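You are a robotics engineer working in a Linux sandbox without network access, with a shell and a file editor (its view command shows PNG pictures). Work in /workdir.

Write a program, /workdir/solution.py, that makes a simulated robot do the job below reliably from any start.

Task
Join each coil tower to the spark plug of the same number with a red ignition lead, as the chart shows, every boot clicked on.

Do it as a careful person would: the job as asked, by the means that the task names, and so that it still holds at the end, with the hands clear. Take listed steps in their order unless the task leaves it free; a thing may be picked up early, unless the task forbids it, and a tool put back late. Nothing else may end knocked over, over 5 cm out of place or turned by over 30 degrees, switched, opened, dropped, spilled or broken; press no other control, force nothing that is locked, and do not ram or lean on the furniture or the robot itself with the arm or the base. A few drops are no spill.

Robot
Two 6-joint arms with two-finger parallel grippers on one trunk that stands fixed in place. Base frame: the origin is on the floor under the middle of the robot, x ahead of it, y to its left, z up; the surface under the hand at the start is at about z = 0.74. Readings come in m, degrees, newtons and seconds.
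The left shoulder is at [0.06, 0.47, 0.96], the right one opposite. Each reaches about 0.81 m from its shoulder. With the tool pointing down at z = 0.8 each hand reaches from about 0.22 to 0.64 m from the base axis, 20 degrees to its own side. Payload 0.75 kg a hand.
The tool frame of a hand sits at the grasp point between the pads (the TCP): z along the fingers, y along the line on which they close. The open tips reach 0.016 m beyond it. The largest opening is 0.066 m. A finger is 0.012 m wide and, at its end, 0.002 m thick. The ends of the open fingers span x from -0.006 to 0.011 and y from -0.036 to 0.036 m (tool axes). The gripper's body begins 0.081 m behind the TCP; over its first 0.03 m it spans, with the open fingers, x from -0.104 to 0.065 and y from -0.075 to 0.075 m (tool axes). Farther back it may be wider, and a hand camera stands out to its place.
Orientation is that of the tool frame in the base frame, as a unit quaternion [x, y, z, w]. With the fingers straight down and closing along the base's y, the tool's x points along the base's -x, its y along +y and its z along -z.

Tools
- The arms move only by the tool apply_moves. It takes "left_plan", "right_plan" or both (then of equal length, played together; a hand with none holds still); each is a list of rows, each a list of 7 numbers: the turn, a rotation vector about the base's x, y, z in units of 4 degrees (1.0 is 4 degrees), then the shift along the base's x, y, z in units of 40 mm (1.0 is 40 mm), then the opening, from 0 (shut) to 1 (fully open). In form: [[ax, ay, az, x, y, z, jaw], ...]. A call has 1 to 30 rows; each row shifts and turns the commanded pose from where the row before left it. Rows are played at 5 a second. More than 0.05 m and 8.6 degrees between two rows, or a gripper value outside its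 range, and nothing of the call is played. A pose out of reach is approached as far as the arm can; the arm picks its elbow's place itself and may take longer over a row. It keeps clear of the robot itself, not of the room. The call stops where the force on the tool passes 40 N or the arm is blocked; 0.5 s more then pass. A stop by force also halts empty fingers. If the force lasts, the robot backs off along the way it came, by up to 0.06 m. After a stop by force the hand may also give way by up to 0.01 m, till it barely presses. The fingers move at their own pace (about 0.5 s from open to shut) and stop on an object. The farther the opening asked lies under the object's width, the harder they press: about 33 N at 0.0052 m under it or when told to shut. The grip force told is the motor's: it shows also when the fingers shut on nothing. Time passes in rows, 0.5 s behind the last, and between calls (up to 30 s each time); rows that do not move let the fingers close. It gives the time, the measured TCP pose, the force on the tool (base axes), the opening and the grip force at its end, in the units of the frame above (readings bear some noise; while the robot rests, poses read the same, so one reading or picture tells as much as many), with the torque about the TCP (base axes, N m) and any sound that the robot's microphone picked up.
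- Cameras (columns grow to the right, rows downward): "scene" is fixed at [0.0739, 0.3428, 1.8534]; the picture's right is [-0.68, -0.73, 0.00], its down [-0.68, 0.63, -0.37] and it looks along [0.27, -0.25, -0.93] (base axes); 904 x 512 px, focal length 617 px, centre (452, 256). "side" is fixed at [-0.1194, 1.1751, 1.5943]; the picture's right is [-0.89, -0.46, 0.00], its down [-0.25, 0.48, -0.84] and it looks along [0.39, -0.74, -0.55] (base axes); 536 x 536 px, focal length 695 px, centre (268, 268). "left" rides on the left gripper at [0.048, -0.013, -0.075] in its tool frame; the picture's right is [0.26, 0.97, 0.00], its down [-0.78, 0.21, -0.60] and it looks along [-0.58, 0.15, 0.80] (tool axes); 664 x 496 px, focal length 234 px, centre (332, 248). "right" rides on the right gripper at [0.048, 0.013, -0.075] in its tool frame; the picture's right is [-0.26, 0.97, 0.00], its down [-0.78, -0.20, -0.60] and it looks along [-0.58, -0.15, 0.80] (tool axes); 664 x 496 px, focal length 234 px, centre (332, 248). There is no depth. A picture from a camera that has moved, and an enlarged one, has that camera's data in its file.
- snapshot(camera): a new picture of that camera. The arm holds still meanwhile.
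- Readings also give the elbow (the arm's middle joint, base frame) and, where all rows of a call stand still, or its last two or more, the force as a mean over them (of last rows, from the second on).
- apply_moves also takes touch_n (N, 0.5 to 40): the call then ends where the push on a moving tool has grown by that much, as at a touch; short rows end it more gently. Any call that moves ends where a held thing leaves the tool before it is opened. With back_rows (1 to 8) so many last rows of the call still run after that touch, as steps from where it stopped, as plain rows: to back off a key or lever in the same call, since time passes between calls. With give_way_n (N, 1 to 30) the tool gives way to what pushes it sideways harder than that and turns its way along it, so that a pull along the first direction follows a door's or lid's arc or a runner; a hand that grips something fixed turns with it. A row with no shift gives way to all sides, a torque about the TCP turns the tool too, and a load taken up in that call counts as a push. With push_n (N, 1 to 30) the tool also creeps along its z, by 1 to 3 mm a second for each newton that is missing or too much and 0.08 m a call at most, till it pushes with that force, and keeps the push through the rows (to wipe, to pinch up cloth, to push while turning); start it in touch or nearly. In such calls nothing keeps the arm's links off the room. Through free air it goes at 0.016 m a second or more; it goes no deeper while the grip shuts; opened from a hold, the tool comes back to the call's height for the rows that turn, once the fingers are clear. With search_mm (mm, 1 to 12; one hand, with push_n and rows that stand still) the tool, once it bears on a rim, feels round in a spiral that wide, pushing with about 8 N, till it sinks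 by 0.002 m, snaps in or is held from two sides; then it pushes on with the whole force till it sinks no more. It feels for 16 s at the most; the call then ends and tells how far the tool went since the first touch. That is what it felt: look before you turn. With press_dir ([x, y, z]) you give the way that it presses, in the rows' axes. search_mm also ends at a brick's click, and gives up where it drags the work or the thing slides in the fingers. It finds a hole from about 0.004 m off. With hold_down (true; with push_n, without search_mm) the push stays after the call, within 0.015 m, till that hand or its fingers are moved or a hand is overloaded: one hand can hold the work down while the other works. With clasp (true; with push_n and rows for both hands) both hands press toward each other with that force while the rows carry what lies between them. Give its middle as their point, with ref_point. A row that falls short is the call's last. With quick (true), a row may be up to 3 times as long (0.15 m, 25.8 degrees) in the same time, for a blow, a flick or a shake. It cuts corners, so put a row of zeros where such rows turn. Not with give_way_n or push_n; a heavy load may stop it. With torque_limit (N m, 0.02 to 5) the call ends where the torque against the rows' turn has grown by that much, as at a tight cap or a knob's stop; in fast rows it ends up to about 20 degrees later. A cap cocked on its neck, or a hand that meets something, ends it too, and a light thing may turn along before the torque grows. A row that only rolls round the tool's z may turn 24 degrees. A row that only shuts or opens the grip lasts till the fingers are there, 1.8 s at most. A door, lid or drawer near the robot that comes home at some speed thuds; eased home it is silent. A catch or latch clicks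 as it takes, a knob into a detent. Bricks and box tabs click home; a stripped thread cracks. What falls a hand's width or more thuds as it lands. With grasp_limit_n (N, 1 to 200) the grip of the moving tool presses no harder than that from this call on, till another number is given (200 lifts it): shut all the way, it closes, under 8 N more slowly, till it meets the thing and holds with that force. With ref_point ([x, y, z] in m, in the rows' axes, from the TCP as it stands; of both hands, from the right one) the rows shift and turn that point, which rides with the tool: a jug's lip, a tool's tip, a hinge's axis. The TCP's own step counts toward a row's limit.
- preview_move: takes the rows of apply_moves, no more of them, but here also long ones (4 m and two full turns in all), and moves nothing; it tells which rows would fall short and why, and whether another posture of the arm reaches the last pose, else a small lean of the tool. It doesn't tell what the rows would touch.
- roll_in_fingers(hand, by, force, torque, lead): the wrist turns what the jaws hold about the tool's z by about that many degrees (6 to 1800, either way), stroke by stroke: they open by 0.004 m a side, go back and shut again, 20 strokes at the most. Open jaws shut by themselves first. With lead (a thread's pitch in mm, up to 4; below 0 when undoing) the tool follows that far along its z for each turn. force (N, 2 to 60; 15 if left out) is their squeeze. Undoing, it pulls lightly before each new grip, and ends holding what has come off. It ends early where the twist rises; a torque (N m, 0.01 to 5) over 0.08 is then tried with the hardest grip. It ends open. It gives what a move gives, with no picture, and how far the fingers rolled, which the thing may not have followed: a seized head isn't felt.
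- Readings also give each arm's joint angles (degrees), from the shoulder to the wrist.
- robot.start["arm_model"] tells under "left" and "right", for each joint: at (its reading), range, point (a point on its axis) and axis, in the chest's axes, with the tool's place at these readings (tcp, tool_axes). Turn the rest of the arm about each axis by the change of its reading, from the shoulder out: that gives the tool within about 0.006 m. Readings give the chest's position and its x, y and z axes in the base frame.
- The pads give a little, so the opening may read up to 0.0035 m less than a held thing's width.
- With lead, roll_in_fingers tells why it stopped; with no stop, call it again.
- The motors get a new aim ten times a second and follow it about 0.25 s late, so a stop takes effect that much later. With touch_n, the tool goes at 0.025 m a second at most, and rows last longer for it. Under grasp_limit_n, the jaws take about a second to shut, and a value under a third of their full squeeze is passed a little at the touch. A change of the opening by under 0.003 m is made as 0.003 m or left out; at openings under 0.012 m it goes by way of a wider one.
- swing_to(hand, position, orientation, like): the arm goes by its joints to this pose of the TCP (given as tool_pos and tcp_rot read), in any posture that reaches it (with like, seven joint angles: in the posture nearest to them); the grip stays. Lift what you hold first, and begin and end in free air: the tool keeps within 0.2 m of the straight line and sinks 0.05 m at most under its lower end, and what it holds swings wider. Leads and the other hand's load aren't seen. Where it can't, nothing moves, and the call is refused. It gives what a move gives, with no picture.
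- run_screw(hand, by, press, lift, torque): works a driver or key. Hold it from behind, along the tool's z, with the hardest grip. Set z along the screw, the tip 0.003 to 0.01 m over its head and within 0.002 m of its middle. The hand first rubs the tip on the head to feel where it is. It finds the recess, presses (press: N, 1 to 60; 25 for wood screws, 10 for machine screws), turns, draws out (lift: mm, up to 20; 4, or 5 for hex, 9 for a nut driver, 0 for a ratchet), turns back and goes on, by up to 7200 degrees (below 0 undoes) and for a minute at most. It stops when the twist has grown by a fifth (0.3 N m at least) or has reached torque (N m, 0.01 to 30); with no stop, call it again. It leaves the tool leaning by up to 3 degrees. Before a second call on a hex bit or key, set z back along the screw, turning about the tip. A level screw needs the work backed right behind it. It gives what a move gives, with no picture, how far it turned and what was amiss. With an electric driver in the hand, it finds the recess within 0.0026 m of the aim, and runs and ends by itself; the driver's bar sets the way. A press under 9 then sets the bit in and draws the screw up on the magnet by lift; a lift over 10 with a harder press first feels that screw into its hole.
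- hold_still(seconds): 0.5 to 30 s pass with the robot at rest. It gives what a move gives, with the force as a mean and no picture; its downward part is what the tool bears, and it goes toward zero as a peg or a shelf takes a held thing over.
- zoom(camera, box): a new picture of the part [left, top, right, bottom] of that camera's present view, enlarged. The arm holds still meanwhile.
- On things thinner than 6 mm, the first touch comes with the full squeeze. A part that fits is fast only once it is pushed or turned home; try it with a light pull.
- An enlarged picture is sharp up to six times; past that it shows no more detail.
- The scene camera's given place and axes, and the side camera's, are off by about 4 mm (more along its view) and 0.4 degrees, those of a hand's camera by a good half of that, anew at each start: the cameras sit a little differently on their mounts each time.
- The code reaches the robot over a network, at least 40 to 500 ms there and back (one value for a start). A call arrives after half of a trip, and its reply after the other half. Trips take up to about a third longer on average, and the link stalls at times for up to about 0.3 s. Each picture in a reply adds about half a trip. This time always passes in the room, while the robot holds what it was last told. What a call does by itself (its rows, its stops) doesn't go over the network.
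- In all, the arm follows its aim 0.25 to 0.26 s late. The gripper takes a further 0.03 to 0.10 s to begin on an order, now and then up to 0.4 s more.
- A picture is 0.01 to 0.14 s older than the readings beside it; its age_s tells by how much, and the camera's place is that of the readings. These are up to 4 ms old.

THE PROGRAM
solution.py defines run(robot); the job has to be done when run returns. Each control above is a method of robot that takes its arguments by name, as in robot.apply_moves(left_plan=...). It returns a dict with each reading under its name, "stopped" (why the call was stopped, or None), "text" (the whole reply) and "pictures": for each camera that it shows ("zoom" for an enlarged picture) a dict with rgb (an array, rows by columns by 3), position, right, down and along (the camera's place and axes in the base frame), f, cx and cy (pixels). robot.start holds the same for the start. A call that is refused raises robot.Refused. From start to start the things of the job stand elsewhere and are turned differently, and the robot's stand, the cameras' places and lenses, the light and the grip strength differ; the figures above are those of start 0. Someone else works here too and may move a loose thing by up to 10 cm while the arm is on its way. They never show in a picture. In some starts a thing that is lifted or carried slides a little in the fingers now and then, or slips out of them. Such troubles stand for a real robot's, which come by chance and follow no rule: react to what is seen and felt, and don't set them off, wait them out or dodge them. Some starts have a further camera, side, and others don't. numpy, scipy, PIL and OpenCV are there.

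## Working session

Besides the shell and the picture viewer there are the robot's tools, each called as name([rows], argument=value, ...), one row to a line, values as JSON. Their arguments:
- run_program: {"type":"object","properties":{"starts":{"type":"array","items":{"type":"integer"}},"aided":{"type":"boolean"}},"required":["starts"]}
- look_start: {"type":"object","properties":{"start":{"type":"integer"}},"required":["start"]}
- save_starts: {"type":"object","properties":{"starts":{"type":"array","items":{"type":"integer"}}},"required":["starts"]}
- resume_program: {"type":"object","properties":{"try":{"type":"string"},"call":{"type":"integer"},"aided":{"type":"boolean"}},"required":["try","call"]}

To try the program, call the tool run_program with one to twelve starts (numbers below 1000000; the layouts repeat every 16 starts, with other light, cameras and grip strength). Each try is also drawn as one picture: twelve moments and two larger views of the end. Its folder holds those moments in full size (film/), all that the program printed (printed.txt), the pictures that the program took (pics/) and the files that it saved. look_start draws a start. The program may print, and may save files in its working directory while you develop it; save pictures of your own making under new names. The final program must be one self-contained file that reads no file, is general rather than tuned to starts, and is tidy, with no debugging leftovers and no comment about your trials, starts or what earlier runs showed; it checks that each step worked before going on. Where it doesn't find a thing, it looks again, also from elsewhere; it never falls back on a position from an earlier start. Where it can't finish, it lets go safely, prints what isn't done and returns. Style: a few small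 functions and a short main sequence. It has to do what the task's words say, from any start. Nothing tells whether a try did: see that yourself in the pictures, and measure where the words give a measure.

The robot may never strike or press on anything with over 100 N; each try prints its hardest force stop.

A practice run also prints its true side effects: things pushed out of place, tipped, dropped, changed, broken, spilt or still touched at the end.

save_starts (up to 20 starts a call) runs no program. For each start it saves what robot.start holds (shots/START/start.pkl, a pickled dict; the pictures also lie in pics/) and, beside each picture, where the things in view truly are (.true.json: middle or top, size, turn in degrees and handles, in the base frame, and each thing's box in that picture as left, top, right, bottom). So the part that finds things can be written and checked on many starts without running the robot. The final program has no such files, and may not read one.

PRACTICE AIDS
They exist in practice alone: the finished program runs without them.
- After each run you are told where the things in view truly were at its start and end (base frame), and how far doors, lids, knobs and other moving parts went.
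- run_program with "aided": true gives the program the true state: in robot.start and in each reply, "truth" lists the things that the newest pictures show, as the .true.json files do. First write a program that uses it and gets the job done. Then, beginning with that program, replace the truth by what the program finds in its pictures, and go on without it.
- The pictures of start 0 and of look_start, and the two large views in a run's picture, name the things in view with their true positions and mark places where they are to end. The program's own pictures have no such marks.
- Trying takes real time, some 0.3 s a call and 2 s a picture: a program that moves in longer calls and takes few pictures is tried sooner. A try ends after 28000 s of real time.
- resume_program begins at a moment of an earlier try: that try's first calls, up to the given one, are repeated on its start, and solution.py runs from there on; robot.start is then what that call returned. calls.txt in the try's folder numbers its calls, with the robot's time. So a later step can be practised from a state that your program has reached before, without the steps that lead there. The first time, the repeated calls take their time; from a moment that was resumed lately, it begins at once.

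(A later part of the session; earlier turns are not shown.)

View /workdir/pics/m.png

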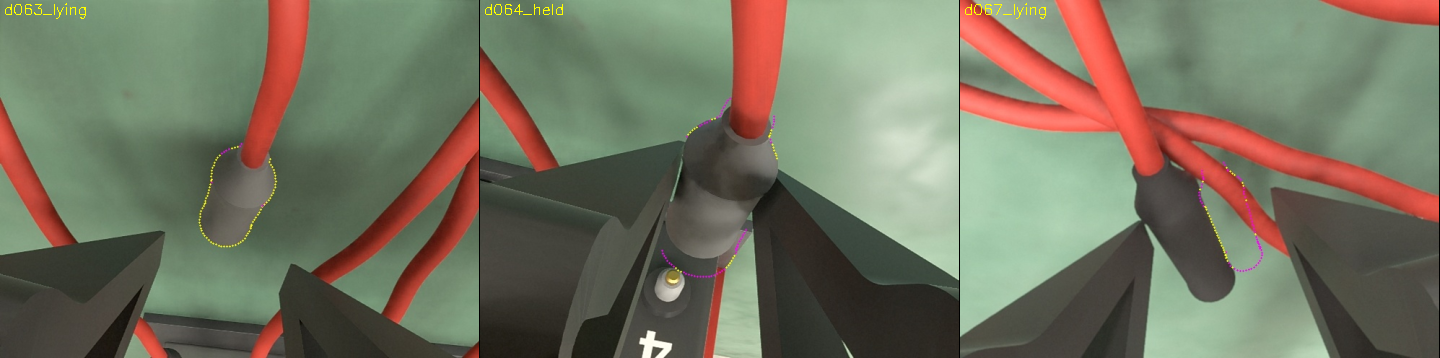

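```bash
cd /workdir && cat mk.sh && wc -l src/* && cat src/00_head* src/10_vision* src/20_models*
```

```text
#!/bin/sh
# mk.sh eN : dev build with logger ; mk.sh : final build
cd /workdir
if [ -n "$1" ]; then cat src/*.py | sed 's/^def run(robot):/def real_run(robot):/' > solution.py; cat dev/logger.py dev/$1.py >> solution.py; else cat src/*.py | grep -v "# DEV$" > solution.py; fi
python3 -m py_compile solution.py && wc -l solution.py
   15 src/00_head.py
  216 src/10_vision.py
   79 src/20_models.py
  166 src/30_hand.py
  110 src/40_rig.py
  128 src/50_overview.py
  101 src/60_plan.py
  154 src/70_steps.py
  112 src/90_main.py
 1081 total
"""Joins each coil tower to the spark plug of the same number with an ignition lead."""
from collections import namedtuple
from contextlib import suppress
from itertools import permutations, product

import cv2
import numpy as np
from numpy.linalg import inv, norm
from scipy.optimize import linear_sum_assignment
from scipy.spatial.transform import Rotation

MM = 0.001
EDGE_NOISE = 2.0


# ---------------------------------------------------------------- geometry

def turn(vector):
    """Rotation matrix of a rotation vector."""
    return cv2.Rodrigues(np.asarray(vector, float))[0]


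def turn_of(matrix):
    """Rotation vector of a rotation matrix."""
    return Rotation.from_matrix(matrix).as_rotvec()


def frame(position=(0, 0, 0), axes=np.eye(3)):
    pose = np.eye(4)
    pose[:3, :3], pose[:3, 3] = axes, position
    return pose


def heading(yaw, pitch=0.0, roll=0.0):
    """Axes whose x points along yaw, raised by pitch, and rolled about itself (degrees)."""
    return Rotation.from_euler("ZXY", [yaw, roll, -pitch], degrees=True).as_matrix()


def yaw_of(vector):
    return np.degrees(np.arctan2(vector[1], vector[0]))


def place(pose, points):
    return np.asarray(points, float) @ pose[:3, :3].T + pose[:3, 3]


def gap(pose, goal):
    """The shift and the turn, in base axes, that take a pose to a goal."""
    return np.r_[goal[:3, 3] - pose[:3, 3], turn_of(goal[:3, :3] @ pose[:3, :3].T)]


def moved(pose, way):
    return frame(pose[:3, 3] + way[:3], turn(way[3:]) @ pose[:3, :3])


def unit(vector):
    return vector / np.maximum(norm(vector, axis=-1, keepdims=True), 1e-12)


class Picture:
    """A picture with the pose and lens of its camera; pixel centres lie at whole numbers."""

    def __init__(self, data):
        self.rgb = data["rgb"].astype(np.float32)
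        self.size = np.array(self.rgb.shape[1::-1])
        self.f, self.centre = data["f"], np.array([data["cx"], data["cy"]]) - 0.5
        axes = np.column_stack([data["right"], data["down"], data["along"]])
        self.pose = frame(data["position"], Rotation.from_matrix(axes).as_matrix())

    def local(self, points):
        return (np.asarray(points) - self.pose[:3, 3]) @ self.pose[:3, :3]

    def pixels(self, points):
        local = self.local(points)
        return self.centre + self.f * local[..., :2] / np.maximum(local[..., 2:], 1e-4)

    def holds(self, pixels, margin=0):
        return ((pixels >= margin) & (pixels <= self.size - 1 - margin)).all(-1)

    def blurred(self, sigma):
        return cv2.GaussianBlur(self.rgb, (0, 0), sigma)


def sample(image, pixels):
    """The image's values at a two-dimensional array of pixel positions."""
    return cv2.remap(image, pixels.astype(np.float32), None, cv2.INTER_LINEAR, borderMode=cv2.BORDER_REPLICATE)


# ---------------------------------------------------------------- fitting outlines to pictures

# A part is a convex solid or a flat polygon. Its cue lists the changes of colour that may be
# met on leaving it; a part without a cue only hides others. Later parts hide earlier ones.
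Part = namedtuple("Part", "points cue name flat", defaults=[False])
Edges = namedtuple("Edges", "points normals cues names")
Fit = namedtuple("Fit", "pose share spread")

LIGHTER, GREENER, YELLOWER = np.array([[1 / 3, 1 / 3, 1 / 3], [-1.5, 2, -0.5], [0.5, 0.5, -1]])
BRIGHT, DARK, RED, BRASS = ([cue] * 4 for cue in (-LIGHTER, LIGHTER, GREENER / 2, -YELLOWER))
NEUTRAL = [GREENER, -GREENER / 2, LIGHTER / 2, -LIGHTER / 2]
DULL = [GREENER, -GREENER / 2, LIGHTER / 2, LIGHTER / 2]


def outline(parts, pose, picture, hidden=None, spacing=4):
    """The visible points of the parts' outlines, with their outward normals in the picture."""
    owner = np.full(picture.size[::-1], -1, np.int16)
    ranks, found = {}, []
    for part in parts:
        world = place(pose, part.points[:, :3])
        corners = picture.pixels(world)
        if picture.local(world)[:, 2].min() < 0.004 or (corners.max(0) < 0).any() or (corners.min(0) > picture.size).any():
            continue
        ring = np.arange(len(corners)) if part.flat else cv2.convexHull(corners.astype(np.float32), returnPoints=False)[:, 0]
        if cv2.contourArea(corners[ring].astype(np.float32), True) < 0:
            ring = ring[::-1]
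        rank = ranks.setdefault(part.name, len(ranks))
        cv2.fillPoly(owner, [np.round(corners[ring] * 4).astype(np.int32)], rank, shift=2)
        if part.cue is not None:
            sides = corners[np.roll(ring, -1)] - corners[ring]
            ends = np.r_[0, np.cumsum(norm(sides, axis=1))]
            along = np.arange(spacing / 2, ends[-1], spacing)
            side = np.searchsorted(ends, along) - 1
            share = ((along - ends[side]) / np.diff(ends)[side])[:, None]
            points = part.points[ring[side]] * (1 - share) + part.points[np.roll(ring, -1)[side]] * share
            found.append((points, unit(sides[side])[:, ::-1] * [1, -1], np.tile(part.cue, (len(side), 1, 1)), np.full(len(side), rank)))
    if not found:
        return Edges(np.zeros((0, 3)), np.zeros((0, 2)), np.zeros((0, 4, 3)), np.array([], str))
    if hidden is not None:
        owner[hidden] = len(ranks)
    points, normals, cues, rank = map(np.concatenate, zip(*found))
    pixels = picture.pixels(place(pose, points[:, :3]))
    inner, outer = (owner[tuple(np.clip(np.round(pixels + k * normals), 0, picture.size - 1).astype(int).T[::-1])] for k in (-1, 2))
    seen = picture.holds(pixels, 4) & (inner <= rank) & (outer < rank)
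    return Edges(points[seen], normals[seen], cues[seen].astype(np.float32), np.array(list(ranks))[rank[seen]])


def cover(parts, pose, picture, margin=0):
    """The pixels that convex parts take up."""
    mask = np.zeros(picture.size[::-1], np.uint8)
    for part in parts:
        corners = np.clip(picture.pixels(place(pose, part.points[:, :3])), -3e4, 3e4)
        cv2.fillConvexPoly(mask, cv2.convexHull(np.round(corners).astype(np.int32)), 1)
    return cv2.dilate(mask, np.ones((2 * margin + 1,) * 2, np.uint8)) > 0


def contrast(inside, outside, cues):
    """How strongly the colour changes from inside to outside in a way that the cues allow."""
    change = ((outside - inside) @ cues.transpose(0, 2, 1)).max(-1)
    return change / ((inside + outside).mean(-1, keepdims=True).mean(1) / 2 + 25)


def search(parts, poses, picture, hidden=None, blur=2.0, count=250):
    """Of poses that lie close together, the one whose outline suits the picture best, and its score."""
    edges = outline(parts, poses[len(poses) // 2], picture, hidden)
    if len(edges.points) < 10:
        return poses[len(poses) // 2], 0.0
    pick = slice(None, None, 1 + len(edges.points) // count)
    points, step, cues = edges.points[pick], edges.normals[pick, None] * blur, edges.cues[pick]
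    image, scores = picture.blurred(blur / 2), []
    for batch in np.array_split(poses, 1 + len(poses) // 2000):
        pixels = picture.pixels((batch[:, :3, :3] @ points.T + batch[:, :3, 3:]).transpose(2, 0, 1))
        inside, outside = sample(image, pixels - step), sample(image, pixels + step)
        change = ((outside - inside) @ cues.transpose(0, 2, 1)).max(-1) / ((inside + outside).mean(-1) / 2 + 25)
        scores.append((np.tanh(change / 0.3) * picture.holds(pixels)).mean(0))
    scores = np.concatenate(scores)
    return poses[scores.argmax()], scores.max()


def pose_grid(pose, shifts, step, turns=(0,), axis=(0, 0, 1)):
    """Poses round a given one: shifted along up to three base vectors and turned about its origin."""
    offsets = np.zeros((1, 3))
    for shift in np.asarray(shifts, float):
        count = int(round(norm(shift) / step))
        offsets = (offsets[:, None] + np.linspace(-1, 1, 2 * count + 1)[:, None] * shift).reshape(-1, 3)
    poses = np.array([frame(pose[:3, 3], turn(np.radians(angle) * np.asarray(axis)) @ pose[:3, :3]) for angle in turns])
    poses = np.repeat(poses, len(offsets), 0)
    poses[:, :3, 3] += np.tile(offsets, (len(turns), 1))
    return poses


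def match(edges, pose, picture, image, reach):
    """For each outline point: the pixel of the picture's edge near it, and that edge's weight."""
    pixels = picture.pixels(place(pose, edges.points[:, :3]))
    offsets = np.arange(-reach - 2, reach + 2.1, 0.5)
    line = pixels[:, None] + offsets[:, None] * edges.normals[:, None]
    across = edges.normals[:, None, ::-1] * [1, -1]
    colours = sum(sample(image, line + k * across) for k in (-1.5, 0, 1.5)) / 3
    strength = contrast(colours[:, :-6], colours[:, 6:], edges.cues)
    before, middle, after = strength[:, :-2], strength[:, 1:-1], strength[:, 2:]
    offsets = offsets[4:-4]
    merit = np.where((middle > before) & (middle >= after), middle, 0) * np.exp(-0.7 * (offsets / reach) ** 2)
    best = np.arange(len(pixels)), merit.argmax(1)
    bend = np.minimum(before[best] - 2 * middle[best] + after[best], -1e-6)
    offset = offsets[best[1]] + 0.25 * np.clip((before[best] - after[best]) / bend, -1, 1)
    return pixels + offset[:, None] * edges.normals, np.clip((merit[best] - 0.04) / 0.16, 0, 1)


def refine(parts, start, views, sigma, prior=None, reaches=(8, 5, 3, 3)):
    """Fits a pose to the edges in (picture, hidden) views. sigma: how far it may differ from the
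    prior, as shifts (m) along and turns (degrees) about its own axes."""
    pose, prior = start, start if prior is None else prior
    firmness = np.diag(1 / np.r_[sigma[:3], np.radians(sigma[3:])] ** 2)
    images = [picture.blurred(0.8) for picture, _ in views]
    for reach in reaches:
        sets = []
        for (picture, hidden), image in zip(views, images):
            edges = outline(parts, pose, picture, hidden)
            if len(edges.points):
                sets.append((picture, edges, *match(edges, pose, picture, image, reach)))
        if not sets:
            return Fit(start, 0.0, inv(firmness))
        for scale in reach * np.array([1, 0.6, 0.4, 0.3]):
            slope, miss, weight = map(np.concatenate, zip(*[(*misfit(pose, *s[:3]), s[3]) for s in sets]))
            weight = weight / (1 + (miss / scale) ** 2) ** 2
            certainty = slope.T * (weight / EDGE_NOISE ** 2)
            back = inv(pose) @ prior
            spread = inv(certainty @ slope + firmness)
            step = spread @ (certainty @ miss + firmness @ np.r_[back[:3, 3], turn_of(back[:3, :3])])
            pose = pose @ frame(step[:3], turn(step[3:]))
    return Fit(pose, weight.mean(), spread)


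def misfit(pose, picture, edges, targets):
    """How the outline points move along their normals as the pose changes, and how far they have to."""
    points = edges.points[:, :3]
    world = place(pose, points)
    local = picture.local(world)
    slope = np.c_[edges.normals, -(edges.normals * local[:, :2]).sum(1) / local[:, 2]] * picture.f / local[:, 2:]
    slope = slope @ picture.pose[:3, :3].T @ pose[:3, :3]
    return np.c_[slope, np.cross(points, slope)], ((targets - picture.pixels(world)) * edges.normals).sum(1)




# ---------------------------------------------------------------- shapes (mm)

# The rig's x is the way a boot is pushed, from the tips of the posts; its z is 0 at their axes.
TABLE, POST_HEIGHT = 0.74, 0.05
Kind = namedtuple("Kind", "name side posts face seat radius length hold profile")
GREY = Kind("tower", 1, (165, 125, 85, 45), 27.9, 0.0207, 0.0096, 0.044, 0.020,
            [(0, 10.1), (3.1, 10.2), (4.2, 9.6), (29.4, 9.6), (31.1, 10.2), (33, 10.2), (40, 5.2), (44, 4.8)])
BLACK = Kind("plug", -1, (-35, -80, -125, -170), 51.8, 0.030, 0.0086, 0.060, 0.034,
             [(0, 9.1), (3.2, 9.2), (4.2, 8.6), (45.2, 8.6), (46.7, 9.3), (48.7, 9.3), (56, 5.2), (60, 4.8)])
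KINDS = GREY, BLACK
DIGITS = {
    1: [(-1.6, 9.8), (-6.3, 6.8), (-6.3, 3.6), (-1.6, 6.4), (-1.6, -6.7), (-6.4, -6.7), (-6.4, -9.7), (7, -9.7),
        (7, -6.7), (2.4, -6.7), (2.4, 9.8)],
    2: [(-3.9, 9), (-5.8, 7.2), (-6.8, 4.1), (-3.1, 3.9), (-2.3, 5.8), (-0.2, 6.7), (1.8, 5.9), (2.3, 4.2), (1.4, 2),
        (-4, -2.8), (-6, -5.3), (-7.1, -7.3), (-7.1, -9.8), (6.3, -9.8), (6.3, -6.7), (-2.5, -6.7), (-1.1, -4.8),
        (4, -0.5), (5.6, 1.7), (6.2, 4.5), (5.4, 7.4), (3.7, 8.9), (-0.3, 9.9)],
    3: [(-0.3, 9.9), (-3.7, 9.2), (-6, 7.4), (-6.9, 4.5), (-3.2, 4.2), (-2.3, 6.2), (-0.3, 6.8), (1.6, 5.9), (2.2, 4.2),
        (1.3, 2.3), (-2.4, 1.8), (-2.4, -1.3), (0.4, -1.5), (2, -2.3), (2.6, -4), (1.6, -6), (-0.6, -6.6), (-2.6, -5.8),
        (-3.5, -3.7), (-7.4, -4.1), (-6.4, -7.1), (-4.3, -8.9), (-0.5, -9.8), (3.6, -9), (5.8, -6.9), (6.5, -3.9),
        (5.5, -1.3), (2.5, 0.2), (5.2, 2), (6.1, 4.7), (5.4, 7.4), (3.4, 9.2)],
    4: [(0.9, 9.9), (-7.6, -2.7), (-7.6, -5.7), (1.2, -5.7), (1.2, -9.8), (5, -9.8), (5, -5.7), (7.6, -5.7), (7.6, -2.7),
        (5, -2.7), (5, 9.9)]}


def block(x, y, z, rounding=0):
    corners = np.array(list(product(x, y, z)), float)
    inward = np.sign(corners.mean(0) - corners)[:, None]
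    arc = unit(np.array(list(product(range(3), repeat=3))[1:], float)) if rounding else np.zeros((1, 3))
    return (corners[:, None] + rounding * inward * (1 - arc)).reshape(-1, 3) * MM


def turned(profile, y=0):
    """A solid of revolution about x, from (x, radius) pairs."""
    angles = np.arange(32) * np.pi / 16
    return np.concatenate([np.c_[np.full(32, x), y + r * np.cos(angles), r * np.sin(angles)] for x, r in profile]) * MM


def digit_shape(kind, y, number):
    points = np.array(DIGITS[number])
    corners = np.c_[np.full(len(points), kind.face), y - 0.2 - points[:, 0], 29.8 + points[:, 1]] * MM
    return Part(corners, BRIGHT if kind is GREY else DARK, f"digit {y}", True)


def rig_shape(numbers):
    """The rig; numbers maps the y of a post to the digit over it, where that is known."""
    spans = [(y, y + 51.1) for y in np.arange(-4, 4) * 51.1]
    parts = [Part(block((24.5, 110), span, (-49.8, -41.4)), DULL, "base") for span in spans]
    parts += [Part(block((84, 90.2), span, (-41.4, 71.4)), RED, "back") for span in spans]
    parts += [Part(block((84, 84), (-85, 85), (53.2, 69.4)), BRIGHT, "label"),
              Part(block((51.8, 84), (-194.6, -9.9), (-41.4, 46), 3.2), NEUTRAL, "head"),
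              Part(block((27.9, 84), (20.2, 189.6), (-41.4, 45.9), 6), DULL, "coil"),
              Part(block((39, 74), (50, 159), (45.9, 51)), None, "lid")]
    parts += [digit_shape(kind, y, numbers[y]) for kind in KINDS for y in kind.posts if y in numbers]
    for y in GREY.posts:
        parts += [Part(turned([(4.4, 4.7), (7.3, 6.2), (20.7, 6.2)], y), BRIGHT, f"post {y}"),
                  Part(turned([(0, 2.6), (0.5, 3), (4.4, 3)], y), BRASS, f"tip {y}")]
    for y in BLACK.posts:
        parts += [Part(turned([(4.2, 3.3), (9.7, 5.2), (36.2, 5.2)], y), BRIGHT, f"post {y}"),
                  Part(turned([(-2, 3.2), (4.2, 3.2)], y), None, f"tip {y}")]
    return parts


def boot_shape(kind, opening=1.0):
    """A boot, squashed to the jaws' opening, and the start of its lead. x points out of its mouth."""
    rings, squash = [(-x, r) for x, r in kind.profile], min(1, (opening + 0.3 * MM) / (2 * kind.radius))
    parts = [Part(turned(rings[a:b]) * [1, squash, 1], NEUTRAL, "boot") for a, b in ((0, 3), (2, 4), (3, 7), (6, 8))]
    return parts + [Part(turned([(rings[-1][0], 3.8), (rings[-1][0] - 10, 4.5)]), None, "lead")]


def finger_shapes(opening):
    """Both fingers in the tool's frame."""
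    blade = np.array([(-1.9, 0, 15.2), (7.9, 0, 15.2), (-1.9, 2.2, 15.2), (7.9, 2.2, 15.2), (18.9, 5.7, -38.5),
                      (18.9, 24.9, -38.5), (-25.2, 6.1, -53.3), (-25.2, 26.2, -53.3)]) * MM
    knuckle = turned([(7.1, 8.9), (26.2, 8.9)])[:, [1, 0, 2]] + np.array([18.1, 0, -50.6]) * MM
    pieces = (blade, DULL), (knuckle, DULL), (block((-22, 19.5), (6, 26.2), (-72, -55)), None)
    return [Part((points + [0, opening / 2, 0]) * [1, side, 1], cue, f"finger {side}")
            for side in (-1, 1) for points, cue in pieces]
```

```bash
cd /workdir && cat src/30_hand* src/40_rig*
```

```text
# ---------------------------------------------------------------- hands

DOWN = frame(axes=np.diag([-1.0, 1, -1]))
FULL_OPENING, WRIST, REACH = 0.066, 0.2, 0.57
JOINT_STIFFNESS, MOST_BEND = np.array([78, 210, 1, 235, 60, 100, 10]), np.radians(6.7)  # N m a radian


class Trouble(Exception):
    """A step did not work."""


def tool_pose(position, yaw=0.0, pitch=0.0, roll=0.0):
    """The fingers point down, then forward by pitch, then to the left by roll."""
    return frame(position, heading(yaw, pitch, roll)) @ DOWN


def raised(pose, height):
    return frame([0, 0, height]) @ pose


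def ahead(pose, distance):
    return pose @ frame([distance, 0, 0])


def fixed_cameras(robot):
    return [camera for camera in ("scene", "side") if camera in robot.start["pictures"]]


def snapshot(robot, camera):
    return Picture(robot.snapshot(camera=camera)["pictures"][camera])


def enlarged(robot, camera, lens, pixel, zoom):
    half = lens.size / zoom / 2
    centre = np.clip(pixel, half, lens.size - half)
    box = [int(value) for value in np.r_[centre - half, centre + half]]
    return Picture(robot.zoom(camera=camera, box=box)["pictures"]["zoom"])


class Hand:
    """One hand. Its readings lie off the truth by a bias, which is learnt from views of the rig."""

    def __init__(self, robot, name):
        self.robot, self.name, self.reply, self.snapped = robot, name, robot.start, False
        self.side = 1 if name == "left" else -1
        self.shoulder = np.array([0.06, 0.47 * self.side, 0.96])
        self.jaw, self.bias, self.lead = min(1.0, self.opening / FULL_OPENING), np.zeros(6), np.zeros(6)
        self.model = robot.start["arm_model"][name]
        self.lens = Picture(robot.start["pictures"][name])
        self.mount = self.find_mount()

    def reading(self, key):
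        return np.array(self.reply[f"{self.name}_{key}"])

    @property
    def read_pose(self):
        return frame(self.reading("tool_pos"), Rotation.from_quat(self.reading("tcp_rot")).as_matrix())

    @property
    def pose(self):
        return moved(self.read_pose, self.bias)

    @property
    def opening(self):
        return float(self.reading("gripper_width"))

    def stretch(self, pose):
        """The distance from the shoulder to the wrist with the tool at a pose."""
        return norm(place(pose, [0, 0, -WRIST]) - self.shoulder)

    def twist(self, pose):
        """The tool's yaw from the arm's own bearing: about what the last joint has to turn."""
        return (yaw_of(pose[:3, 1]) - yaw_of(pose[:3, 3] - self.shoulder) + 90) % 360 - 180

    def unwound_yaw(self, pose):
        return yaw_of(pose[:3, 3] - self.shoulder) + self.twist(pose)

    def links(self, bend=0):
        """The tool's pose with the joints bent from their readings, and its shift for a turn of each."""
        pose, axes, points = np.eye(4), [], []
        angles = np.radians(self.reading("joint angles") - self.model["at"]) + bend
        for axis, point, angle in zip(np.array(self.model["axis"]), np.array(self.model["point"]), angles):
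            axes.append(pose[:3, :3] @ axis)
            points.append(place(pose, point))
            pose = pose @ frame(point, turn(axis * angle)) @ frame(-point)
        pose = pose @ frame(self.model["tcp"])
        return pose, np.cross(axes, pose[:3, 3] - points)

    def find_mount(self):
        """The camera's true pose in the tool's frame, from where it sees the fingers."""
        fingers = finger_shapes(self.opening)
        tool, _ = search(fingers, pose_grid(self.pose, 6 * MM * np.eye(3), MM), self.lens, blur=3)
        fit = refine(fingers, tool, [(self.lens, None)], [3 * MM] * 3 + [0.4] * 3, self.pose, (5, 4, 3, 3))
        return inv(fit.pose) @ self.lens.pose

    def look(self, point, zoom):
        """An enlarged picture round a point, and the pixels in it that the fingers hide."""
        self.lens.pose = self.pose @ self.mount
        picture = enlarged(self.robot, self.name, self.lens, self.lens.pixels(point), zoom)
        picture.pose = self.lens.pose
        return picture, cover(finger_shapes(self.opening), self.pose, picture, int(picture.f / 90))

    def align(self, seen, true):
        """Corrects the bias from where a thing of known pose was seen."""
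        self.bias = gap(self.read_pose, true @ inv(seen) @ self.pose)

    def play(self, steps, **options):
        """Plays steps of shift (m) and turn (radians)."""
        rows = [[*np.degrees(step[3:]) / 4, *step[:3] / 0.04, self.jaw] for step in steps]
        try:
            self.reply = self.robot.apply_moves(**{f"{self.name}_plan": np.array(rows).tolist()}, **options)
        except self.robot.Refused as refusal:
            raise Trouble(refusal) from refusal
        self.snapped |= "snap" in str(self.reply.get("heard"))
        if self.reply["stopped"]:
            self.lead = np.zeros(6)
            raise Trouble(self.reply["stopped"])

    def move(self, goal, pace=0.03):
        """Goes straight to a pose, by no more than pace metres a row."""
        way = gap(self.read_pose, moved(goal, -self.bias))
        spin = np.radians(self.unwound_yaw(goal) - self.unwound_yaw(self.pose))
        count = int(np.ceil(max(norm(way[:3]) / pace, norm(way[3:]) / min(4 * pace, 0.14), 0.5)))
        if abs(spin) > 2 or count > 30:
            self.move(moved(self.pose, np.r_[way[:3], [0, 0, spin] if abs(spin) > 2 else way[3:]] / 2), pace)
            self.move(goal, pace)
        else:
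            self.play([way / count] * count)

    def grip(self, opening):
        self.jaw = min(1.0, opening / FULL_OPENING)
        self.play([np.zeros(6)])

    def exert(self, force, shift=(0, 0, 0)):
        """Sets the command as far ahead of a tool that is held up as the soft joints need for a force."""
        pose, levers = self.links()
        lead = gap(pose, self.links(np.clip(levers @ force / JOINT_STIFFNESS, -MOST_BEND, MOST_BEND))[0])
        way, self.lead = lead - self.lead + np.r_[shift, 0, 0, 0], lead
        count = 2 + int(norm(way[:3]) / 0.015)
        self.play([way / count] * count)

    def touch_down(self, pose):
        """Sinks to a pose, feeling for the table over the last stretch."""
        self.move(raised(pose, 0.022), 0.01)
        self.move(raised(pose, 0.008), 0.005)
        with suppress(Trouble):
            self.play([np.zeros(6)] * 8, push_n=2, press_dir=[0, 0, -1])

    def rise(self, height):
        if self.pose[2, 3] < height - 0.01:
            self.move(raised(self.pose, height - self.pose[2, 3]), 0.02)

    def come_over(self, pose):
        """Goes to a place over a pose, by a way that keeps clear of the rig and the shoulder."""
        self.rise(0.92)
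        if (self.pose[0, 3] < 0.2) != (pose[0, 3] < 0.2) and max(abs(self.pose[1, 3]), abs(pose[1, 3])) > 0.3:
            self.move(tool_pose([0.3, 0.25 * self.side, 0.97], 0, 15), 0.04)
        self.move(raised(pose, max(0, 0.92 - pose[2, 3])), 0.04)

    def park(self):
        """Goes out of the way of the other hand and of the scene camera."""
        rest = tool_pose([0.06, 0.2 * self.side, 1.0], 0, 10)
        if norm(gap(self.pose, rest)[:3]) > 0.04:
            self.come_over(rest)


# ---------------------------------------------------------------- the rig

PAD = np.array([3, 0, 8]) * MM
PITCH = 22


def grasp_pose(spot, pitch=PITCH, roll=0):
    """The tool's pose that has a spot on a boot or lead between the finger tips."""
    return spot @ tool_pose((0, 0, 0), 0, pitch, roll) @ frame(-PAD)


def usual_hold(kind):
    """A boot's pose in the tool's frame."""
    return inv(grasp_pose(frame([-kind.hold, 0, 0])))


class Post:
    """A tower or plug: its pose at the tip, the hand that serves it, and that hand's bias there."""

    def __init__(self, kind, y, rig, hands):
        self.kind, self.y, self.pose = kind, y, rig @ frame([0, y * MM, 0])
        self.hand = min(hands, key=lambda hand: norm(hand.shoulder - self.pose[:3, 3]))
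        self.ratings = self.number = self.bias = None
        self.booted = self.clicked = False

    def __str__(self):
        return f"{self.kind.name} {self.number or '?'}"

    def depth(self, boot):
        return place(inv(self.pose), boot[:3, 3])[0]

    def tool_for(self, held, depth):
        """The tool's pose that has a held boot so deep on the post, leaning as far as the reach asks."""
        for lean in range(0, 41, 4):
            tool = frame(axes=heading(0, 0, -self.hand.side * lean)) @ inv(held)
            if self.hand.stretch(ahead(self.pose, self.kind.seat + 0.005) @ tool) < REACH:
                return ahead(self.pose, depth) @ tool
        raise Trouble(f"{self} is out of reach")


class Rig:
    """The coil and the plugs on their stand."""

    def __init__(self):
        self.pose, self.posts = None, []

    def find(self, robot, hands):
        shape, middle = rig_shape({}), frame([0.5, 0, TABLE + POST_HEIGHT])
        poses = pose_grid(middle, [[0.14, 0, 0], [0, 0.2, 0]], 5 * MM, range(-16, 17, 2))
        for camera in fixed_cameras(robot):
            picture = snapshot(robot, camera)
            pose, score = search(shape, poses, picture, blur=2.5, count=150)
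            if score > 0.5:
                self.pose = refine(shape, pose, [(picture, None)], [0.02, 0.02, MM, 0.2, 0.2, 5], None, (4, 3, 2, 2)).pose
                self.posts = [Post(kind, y, self.pose, hands) for kind in KINDS for y in kind.posts]
                return
        raise Trouble("the rig is not to be seen")

    def shape(self):
        """The rig with the digits that have been read and the boots that are on."""
        boots = [Part(turned([(-50, 14), (post.kind.seat / MM, 11)], post.y), None, "boots") for post in self.posts if post.booted]
        return rig_shape({post.y: post.number for post in self.posts if post.number}) + boots

    def sight(self, post):
        """Looks at a post as its boot will, learns the hand's bias there, and rates each digit."""
        hand, view = post.hand, raised(post.tool_for(usual_hold(post.kind), -0.04), 0.012)
        for shift in ((0, 0, 0), (-0.015, 0.01, 0.01), (-0.01, -0.01, 0.02)):
            hand.move(frame(shift) @ view, 0.02)
            picture, hidden = hand.look(place(post.pose, [0.02, 0, 0.01]), 2)
            poses = pose_grid(post.pose, 0.03 * picture.pose[:3, :2].T, 1.5 * MM, (-4, 0, 4), picture.pose[:3, 2])
            pose, _ = search(self.shape(), poses @ inv(post.pose) @ self.pose, picture, hidden, picture.f / 150)
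            fit = refine(self.shape(), pose, [(picture, hidden)], [0.02] * 3 + [5] * 3, None, (16, 12, 8, 5, 3))
            poses = pose_grid(fit.pose, 1.5 * MM * fit.pose[:3, 1:3].T, 0.5 * MM)
            scores = {number: search([digit_shape(post.kind, post.y, number)], poses, picture, hidden)[1] for number in DIGITS}
            note("sight", post.y, fit, scores, picture, hidden, self, hand)  # DEV
            if fit.share > 0.4 and max(scores.values()) > 0.5:
                hand.align(fit.pose, self.pose)
                post.bias, post.ratings = hand.bias, scores
                return
        raise Trouble(f"a {post.kind.name} is not to be made out")

    def read(self, hands):
        """Reads the numbers of all posts."""
        for hand in hands:
            posts = sorted((post for post in self.posts if post.hand is hand), key=lambda post: -hand.side * post.y)
            hand.jaw = 1.0
            hand.come_over(posts[0].tool_for(usual_hold(posts[0].kind), -0.06))
            for post in posts:
                self.sight(post)
            hand.park()
        for kind in KINDS:
            posts = [post for post in self.posts if post.kind is kind]
            numbers = max(permutations(DIGITS), key=lambda order: sum(post.ratings[n] for post, n in zip(posts, order)))
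            for post, number in zip(posts, numbers):
                post.number = number

    def check(self, robot):
        """Strikes off the boots in whose place the scene camera sees the table."""
        picture = snapshot(robot, "scene")
        neutral = colour_layers(picture)[..., NEUTRAL_SHARE].copy()
        for post in self.posts:
            points = place(post.pose, np.array([[(x, 0, 0) for x in (-14, -11, -8)]]) * MM)
            note("check", post, sample(neutral, picture.pixels(points)).mean())  # DEV
            if sample(neutral, picture.pixels(points)).mean() < 0.3:
                post.booted = post.clicked = False

    def bias_near(self, hand, pose):
        return min((post for post in self.posts if post.hand is hand), key=lambda post: norm(gap(post.pose, pose)[:3])).bias
```

```bash
cd /workdir && cat src/50_overview* src/60_plan*
```

```text
# ---------------------------------------------------------------- the table from above

CELL, CORNER, LEAD_LEVEL = 1.5 * MM, np.array([0.1, -0.78]), TABLE + 0.007
LEAD_LENGTH, STEP = 0.495, 6 * MM
GREEN_SHARE, RED_SHARE, NEUTRAL_SHARE, LIGHT = range(4)
Boot = namedtuple("Boot", "kind pose")


def colour_layers(picture):
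    """Per pixel: its shares of the table's green, of red and of neutral, and its relative brightness."""
    rgb = picture.blurred(0.8)
    hue, light = (rgb[..., 1] - rgb[..., 0]) / (rgb[..., 1] + rgb[..., 0] + 6), rgb.mean(-1)
    table = hue >= min(0.08, hue.max())
    hue = hue / max(0.1, np.median(hue[table]))
    green, red = np.clip((hue - 0.2) / 0.45, 0, 1), np.clip((-hue - 0.7) / 1.3, 0, 1)
    return np.dstack([green, red, 1 - green - red, light / (np.median(light[table]) + 1)])


def lattice(xs, ys):
    return np.array(list(product(xs, ys)), float) * MM


def laid(points, spots):
    """Points of the plane, laid at each of many spots (x, y, yaw in radians)."""
    turned_points = (points[:, 0] + 1j * points[:, 1]) * np.exp(1j * spots[:, 2:])
    return np.dstack([turned_points.real, turned_points.imag]) + spots[:, None, :2]


class Overview:
    """A map of the table from (picture, hidden) views. What they do not show has no share of any colour."""

    def __init__(self, views, rig):
        grid = np.mgrid[:520, :1040].transpose(1, 2, 0) * CELL + CORNER
        self.layers, self.views = np.zeros((520, 1040, 4), np.float32), views
        for picture, hidden in views:
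            shown = ~(hidden | cover(rig.shape(), rig.pose, picture, 2))
            pixels = picture.pixels(np.dstack([grid, np.full(grid.shape[:2], LEAD_LEVEL)]))
            fresh = picture.holds(pixels, -1) & (self.layers[..., :3].sum(-1) < 0.99)
            self.layers[fresh] = sample(colour_layers(picture) * shown[..., None], pixels)[fresh]
        red = self.layers[..., RED_SHARE]
        self.toll = (1 - 0.6 * np.clip(1 - self.layers[..., GREEN_SHARE] - red, 0, 1)
                     - np.clip(1.15 * cv2.GaussianBlur(red, (0, 0), 1), 0, 1)).clip(0).astype(np.float32)
        self.table = self.find_table()
        self.boots = self.find_boots()

    @staticmethod
    def at(image, points):
        batches = np.array_split((points[..., ::-1] - CORNER[::-1]) / CELL, 1 + len(points) // 30000)
        return np.concatenate([sample(image, batch) for batch in batches])

    def find_table(self):
        """Per cell: how far it lies within the table's edge."""
        green = cv2.erode((self.layers[..., GREEN_SHARE] > 0.8).astype(np.uint8), np.ones((9, 9), np.uint8))
        inside = np.zeros_like(green)
        if green.any():
            cv2.fillConvexPoly(inside, cv2.convexHull(cv2.findNonZero(green)), 1)
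        return cv2.distanceTransform(inside, cv2.DIST_L2, 3) * np.float32(CELL)

    def likeness(self, kind, spots):
        """How much each spot (x, y, yaw) looks like the middle of a boot with its lead."""
        half = kind.length / 2 / MM
        length = np.linspace(11 - half, half - 3, 6)
        body, flank, stub = (self.at(self.layers, laid(points, spots)).mean(1) for points in (
            lattice(length, (-5, 0, 5)), np.r_[lattice(length, (-14, 14)), lattice([half + 5] * 2, (-4, 4))],
            lattice(-half - np.array([3, 6, 9, 12]), [0])))
        light = body[:, LIGHT] / (flank[:, LIGHT] + 0.05)
        shade = np.clip((light - 0.72) / 0.3 if kind is GREY else (0.72 - light) / 0.15, -1, 1)
        unseen = 1 - stub[:, :3].sum(1)
        return ((body[:, NEUTRAL_SHARE] + 0.3 * body[:, RED_SHARE] - body[:, GREEN_SHARE]).clip(0)
                * (flank[:, GREEN_SHARE] + 0.7 * flank[:, RED_SHARE] + 0.5 * (1 - flank[:, :3].sum(1)))
                * (0.1 + 0.9 * stub[:, RED_SHARE] + 0.5 * unseen) * (0.75 + 0.25 * shade))

    def find_boots(self):
        """The loose boots, the clearest first."""
        neutral, green, red = (cv2.blur(self.layers[..., layer], (size, size)) for layer, size in (
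            (NEUTRAL_SHARE, 7), (GREEN_SHARE, 25), (RED_SHARE, 81)))
        middles = np.argwhere((neutral > 0.55) & (green > 0.1) & (red > 0.001) & (self.table > 0)) * CELL + CORNER
        if not len(middles):
            return []
        spots = np.c_[np.repeat(middles, 48, 0), np.tile(np.radians(np.arange(48) * 7.5), len(middles))]
        scores, boots = np.array([self.likeness(kind, spots) for kind in KINDS]), []
        while scores.max() > 0.35:
            row, best = np.unravel_index(scores.argmax(), scores.shape)
            kind, (x, y, yaw) = KINDS[row], spots[best]
            note("boot", kind, spots[best], scores[:, best])  # DEV
            boots.append(Boot(kind, ahead(frame([x, y, TABLE + kind.radius], heading(np.degrees(yaw))), kind.length / 2)))
            along, across = np.abs((spots[:, :2] - [x, y]) @ heading(np.degrees(yaw))[:2, :2]).T
            scores[:, (along < kind.length / 2 + 0.008) & (across < 0.012)] = 0
        return boots

    def tail(self, boot):
        """Where on the map a boot's lead begins, and its direction (radians)."""
        point, eye = place(boot.pose, [-boot.kind.length, 0, 0]), self.views[0][0].pose[:3, 3]
        seen = eye + (point - eye) * (LEAD_LEVEL - eye[2]) / (point[2] - eye[2])
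        return np.r_[seen[:2], np.radians(yaw_of(-boot.pose[:3, 0]))]

    def follow(self, boot, length):
        """Follows a lead from its boot. Yields, step by step, the likeliest paths and their costs."""
        bends = np.radians([-28, -18, -10, -4, 0, 4, 10, 18, 28])
        start = self.tail(boot)
        paths = np.c_[laid(lattice([0], range(-4, 5, 2)), start[None])[0], np.full(5, start[2])][:, None]
        costs = np.zeros(5)
        for _ in range(int(length / STEP)):
            angles = (paths[:, -1, 2:] + bends).ravel()
            way = STEP * np.c_[np.cos(angles), np.sin(angles)]
            points = np.repeat(paths[:, -1, :2], len(bends), 0) + way
            costs = (costs[:, None] + 2.0 * bends ** 2).ravel() + self.at(self.toll, np.stack([points, points - way / 2], 1)).mean(1)
            order = costs.argsort()
            cells = np.round(np.c_[points / (2.5 * MM), angles % (2 * np.pi) / 0.12][order]) @ [1e6, 1e3, 1]
            keep = order[np.sort(np.unique(cells, return_index=True)[1])[:1500]]
            paths = np.concatenate([paths[keep // len(bends)], np.c_[points, angles][keep, None]], 1)
            costs = costs[keep]
            yield paths, costs

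    def links(self, boot, others):
        """The cost of the best path of a lead's length from a boot to each of some others."""
        best = np.full(len(others), np.inf)
        for paths, costs in self.follow(boot, 1.15 * LEAD_LENGTH):
            excess = (paths.shape[1] - 1) * STEP / LEAD_LENGTH - 1
            for index, end in enumerate(map(self.tail, others) if excess > -0.2 else ()):
                miss = norm(paths[:, -1, :2] - end[:2], axis=1) / STEP + 2 * (1 + np.cos(paths[:, -1, 2] - end[2]))
                total = costs + miss + (excess / 0.06) ** 2
                if total.min() < best[index]: self.dev[id(boot), index] = paths[total.argmin()]  # DEV
                best[index] = min(best[index], total.min())
        return best
    dev = {}  # DEV


# ---------------------------------------------------------------- planning

def filled(*spans):
    return np.array(list(product(*[np.linspace(low, high, 2 + int((high - low) / 12)) for low, high in spans]))) * MM


GRIPPER = np.concatenate([filled((-22, 22), (-75, 75), (-100, -68)), filled((-104, -55), (-23, 23), (-150, -98)),
                          filled((35, 65), (-25, 25), (-95, -70)), filled((-22, 25), (-44, 44), (-68, -45)),
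                          filled((-12, 14), (-33, 33), (-45, -15)), filled((-2, 8), (-22, 22), (-15, 14))])
RIG_BOXES = [[(24, 110), (-205, 205), (-60, -41)], [(84, 500), (-205, 205), (-60, 72)], [(52, 84), (-195, -10), (-60, 46)],
             [(28, 84), (20, 190), (-60, 51)], [(-2, 52), (-176, 171), (-60, 6)]]
STAND = np.array([0.18, 0, 0.835])

# held is the boot's pose in the tool's frame; back is how far behind the boot's end its lead is taken.
Grasp = namedtuple("Grasp", "hand boot tool held back seats")


def hover_pose(tool):
    return frame([0, 0, 0.04] + 0.015 * unit(tool[:3, 0] * [1, 1, 0])) @ tool


def fits(hand, rig, tool, margin=0.01):
    """Whether a hand can take a pose and keep clear of the rig, its boots and the robot's stand."""
    if not (0.22 < hand.stretch(tool) < REACH + 0.01 - margin and abs(hand.twist(tool)) < 150):
        return False
    boxes = np.array(RIG_BOXES + [[(-35, 30), (post.y - 10, post.y + 10), (-60, 10)] for post in rig.posts if post.booted]) * MM
    points = place(tool, GRIPPER)
    local = place(inv(rig.pose), points)
    apart = np.maximum(boxes[:, None, :, 0] - local, local - boxes[:, None, :, 1]).clip(0)
    return min(norm(apart, axis=-1).min(), (points - STAND)[:, ::2].max(1).min()) > margin


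def flat(pose):
    return np.r_[pose[:2, 3], np.radians(yaw_of(pose[:3, 0]))]


def grasp_options(view, boot):
    """Yields (cost, spot, back) for places on a boot and on its lead where the fingers might close."""
    spot = ahead(boot.pose, -boot.kind.hold)
    beside = view.at(view.layers, laid(lattice((-8, 0, 8), (-21, -17, -14, 14, 17, 21)), flat(spot)[None]))
    across = view.at(view.layers, laid(lattice(range(-30, 0, 4), [0]), flat(boot.pose)[None]))
    yield 4 * (1 - beside[..., GREEN_SHARE].mean()) + 8 * across[..., RED_SHARE].mean(), spot, 0
    *_, (paths, _) = view.follow(boot, 0.26)
    for index in range(6, 36, 3):
        (x, y, _), way = paths[0, index], paths[0, index - 2, :2] - paths[0, index + 2, :2]
        spot = frame([x, y, TABLE + 0.009], heading(yaw_of(way)))
        beside = view.at(view.layers, laid(lattice((-8, 0, 8), (-24, -19, -14, -9, 9, 14, 19, 24)), flat(spot)[None]))
        doubt = view.at(view.toll, paths[:1, :index + 3, :2]).mean()
        yield 1.2 + 4 * index * STEP + 8 * (1 - beside[..., GREEN_SHARE].mean()) + 4 * doubt, spot, index * STEP


def choose_grasp(hands, rig, view, boot, taker, chance):
    """The best grasp on a boot or its lead: one by which the taker can seat it, else one to lay it elsewhere."""
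    options = []
    for (cost, spot, back), hand, flip, pitch, roll in product(
            grasp_options(view, boot), hands, (0, 180), (PITCH, 30, 10, 0, -15), (0, -10, 10, -22, 22)):
        seats = hand is taker and not back and not flip and pitch >= PITCH and abs(roll) <= 10
        tool = grasp_pose(spot @ frame(axes=heading(flip)), pitch, roll)
        level = inv(grasp_pose(frame(axes=heading(flip)), pitch))
        held = ahead(level, back + boot.kind.length if back else boot.kind.hold)
        cost += (not seats) + flip / 400 + abs(pitch - (0 if flip else PITCH)) / 100 + abs(roll) / 80 + chance()
        options.append((cost, Grasp(hand, boot, tool, held, back, seats)))
    for cost, grasp in sorted(options, key=lambda option: option[0]):
        if fits(grasp.hand, rig, grasp.tool) and fits(grasp.hand, rig, hover_pose(grasp.tool), 0.005):
            note("grasp", cost, grasp)  # DEV
            return grasp
    return None


def choose_place(rig, view, grasp, taker, anchor, chance):
    """The tool's pose for laying a boot where it lies free and the taker can take it up.
    anchor is the post that holds the lead's other end, if any."""
    kind, giver, old = grasp.boot.kind, grasp.hand, grasp.boot.pose[:2, 3]
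    taker = giver if grasp.back else taker
    points = np.array(list(product(np.arange(0.27, 0.5, 0.015), np.arange(-0.45, 0.46, 0.015))))
    if grasp.back:
        way = unit(old - points)
        spots = np.c_[points + way * (grasp.back + kind.length), np.arctan2(way[:, 1], way[:, 0])]
        costs = 10 * (grasp.back + kind.length + 0.06 - norm(old - points, axis=1)).clip(0)
    else:
        spots = np.c_[np.repeat(points + [kind.hold, 0], 7, 0), np.tile(np.radians(np.arange(-45, 46, 15)), len(points))]
        points, costs = np.repeat(points, 7, 0), 0.2 * np.abs(spots[:, 2])
    for width, weight in ((24, 5), (40, 1.5)):
        ground = laid(lattice(np.linspace(-kind.length / MM - 5, 10, 12), np.linspace(-width, width, 13)), spots)
        costs += weight * (1 - view.at(view.layers, ground)[..., GREEN_SHARE].mean(1))
    costs += norm(spots[:, :2] - old, axis=1) * 0.5 + 20 * (0.08 - view.at(view.table, spots[:, None, :2])[:, 0]).clip(0)
    if anchor:
        costs += 30 * (norm(points - anchor.pose[:2, 3], axis=1) - 0.7 * (LEAD_LENGTH - grasp.back)).clip(0)
    fallback = None
    for x, y, yaw in spots[np.argsort(costs + [0.3 * chance() for _ in costs])]:
        boot = frame([x, y, TABLE + kind.radius], heading(np.degrees(yaw)))
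        tools = (boot @ frame(axes=heading(0, 0, lean)) @ inv(grasp.held) for lean in (0, -12, 12, -24, 24))
        tool = next((tool for tool in tools if fits(giver, rig, tool, 0.015)), None)
        if tool is not None and fits(taker, rig, boot @ inv(usual_hold(kind)), 0.025):
            return tool
        fallback = tool if fallback is None else fallback
    if fallback is None:
        raise Trouble("there is no room to lay the boot down")
    return fallback
```

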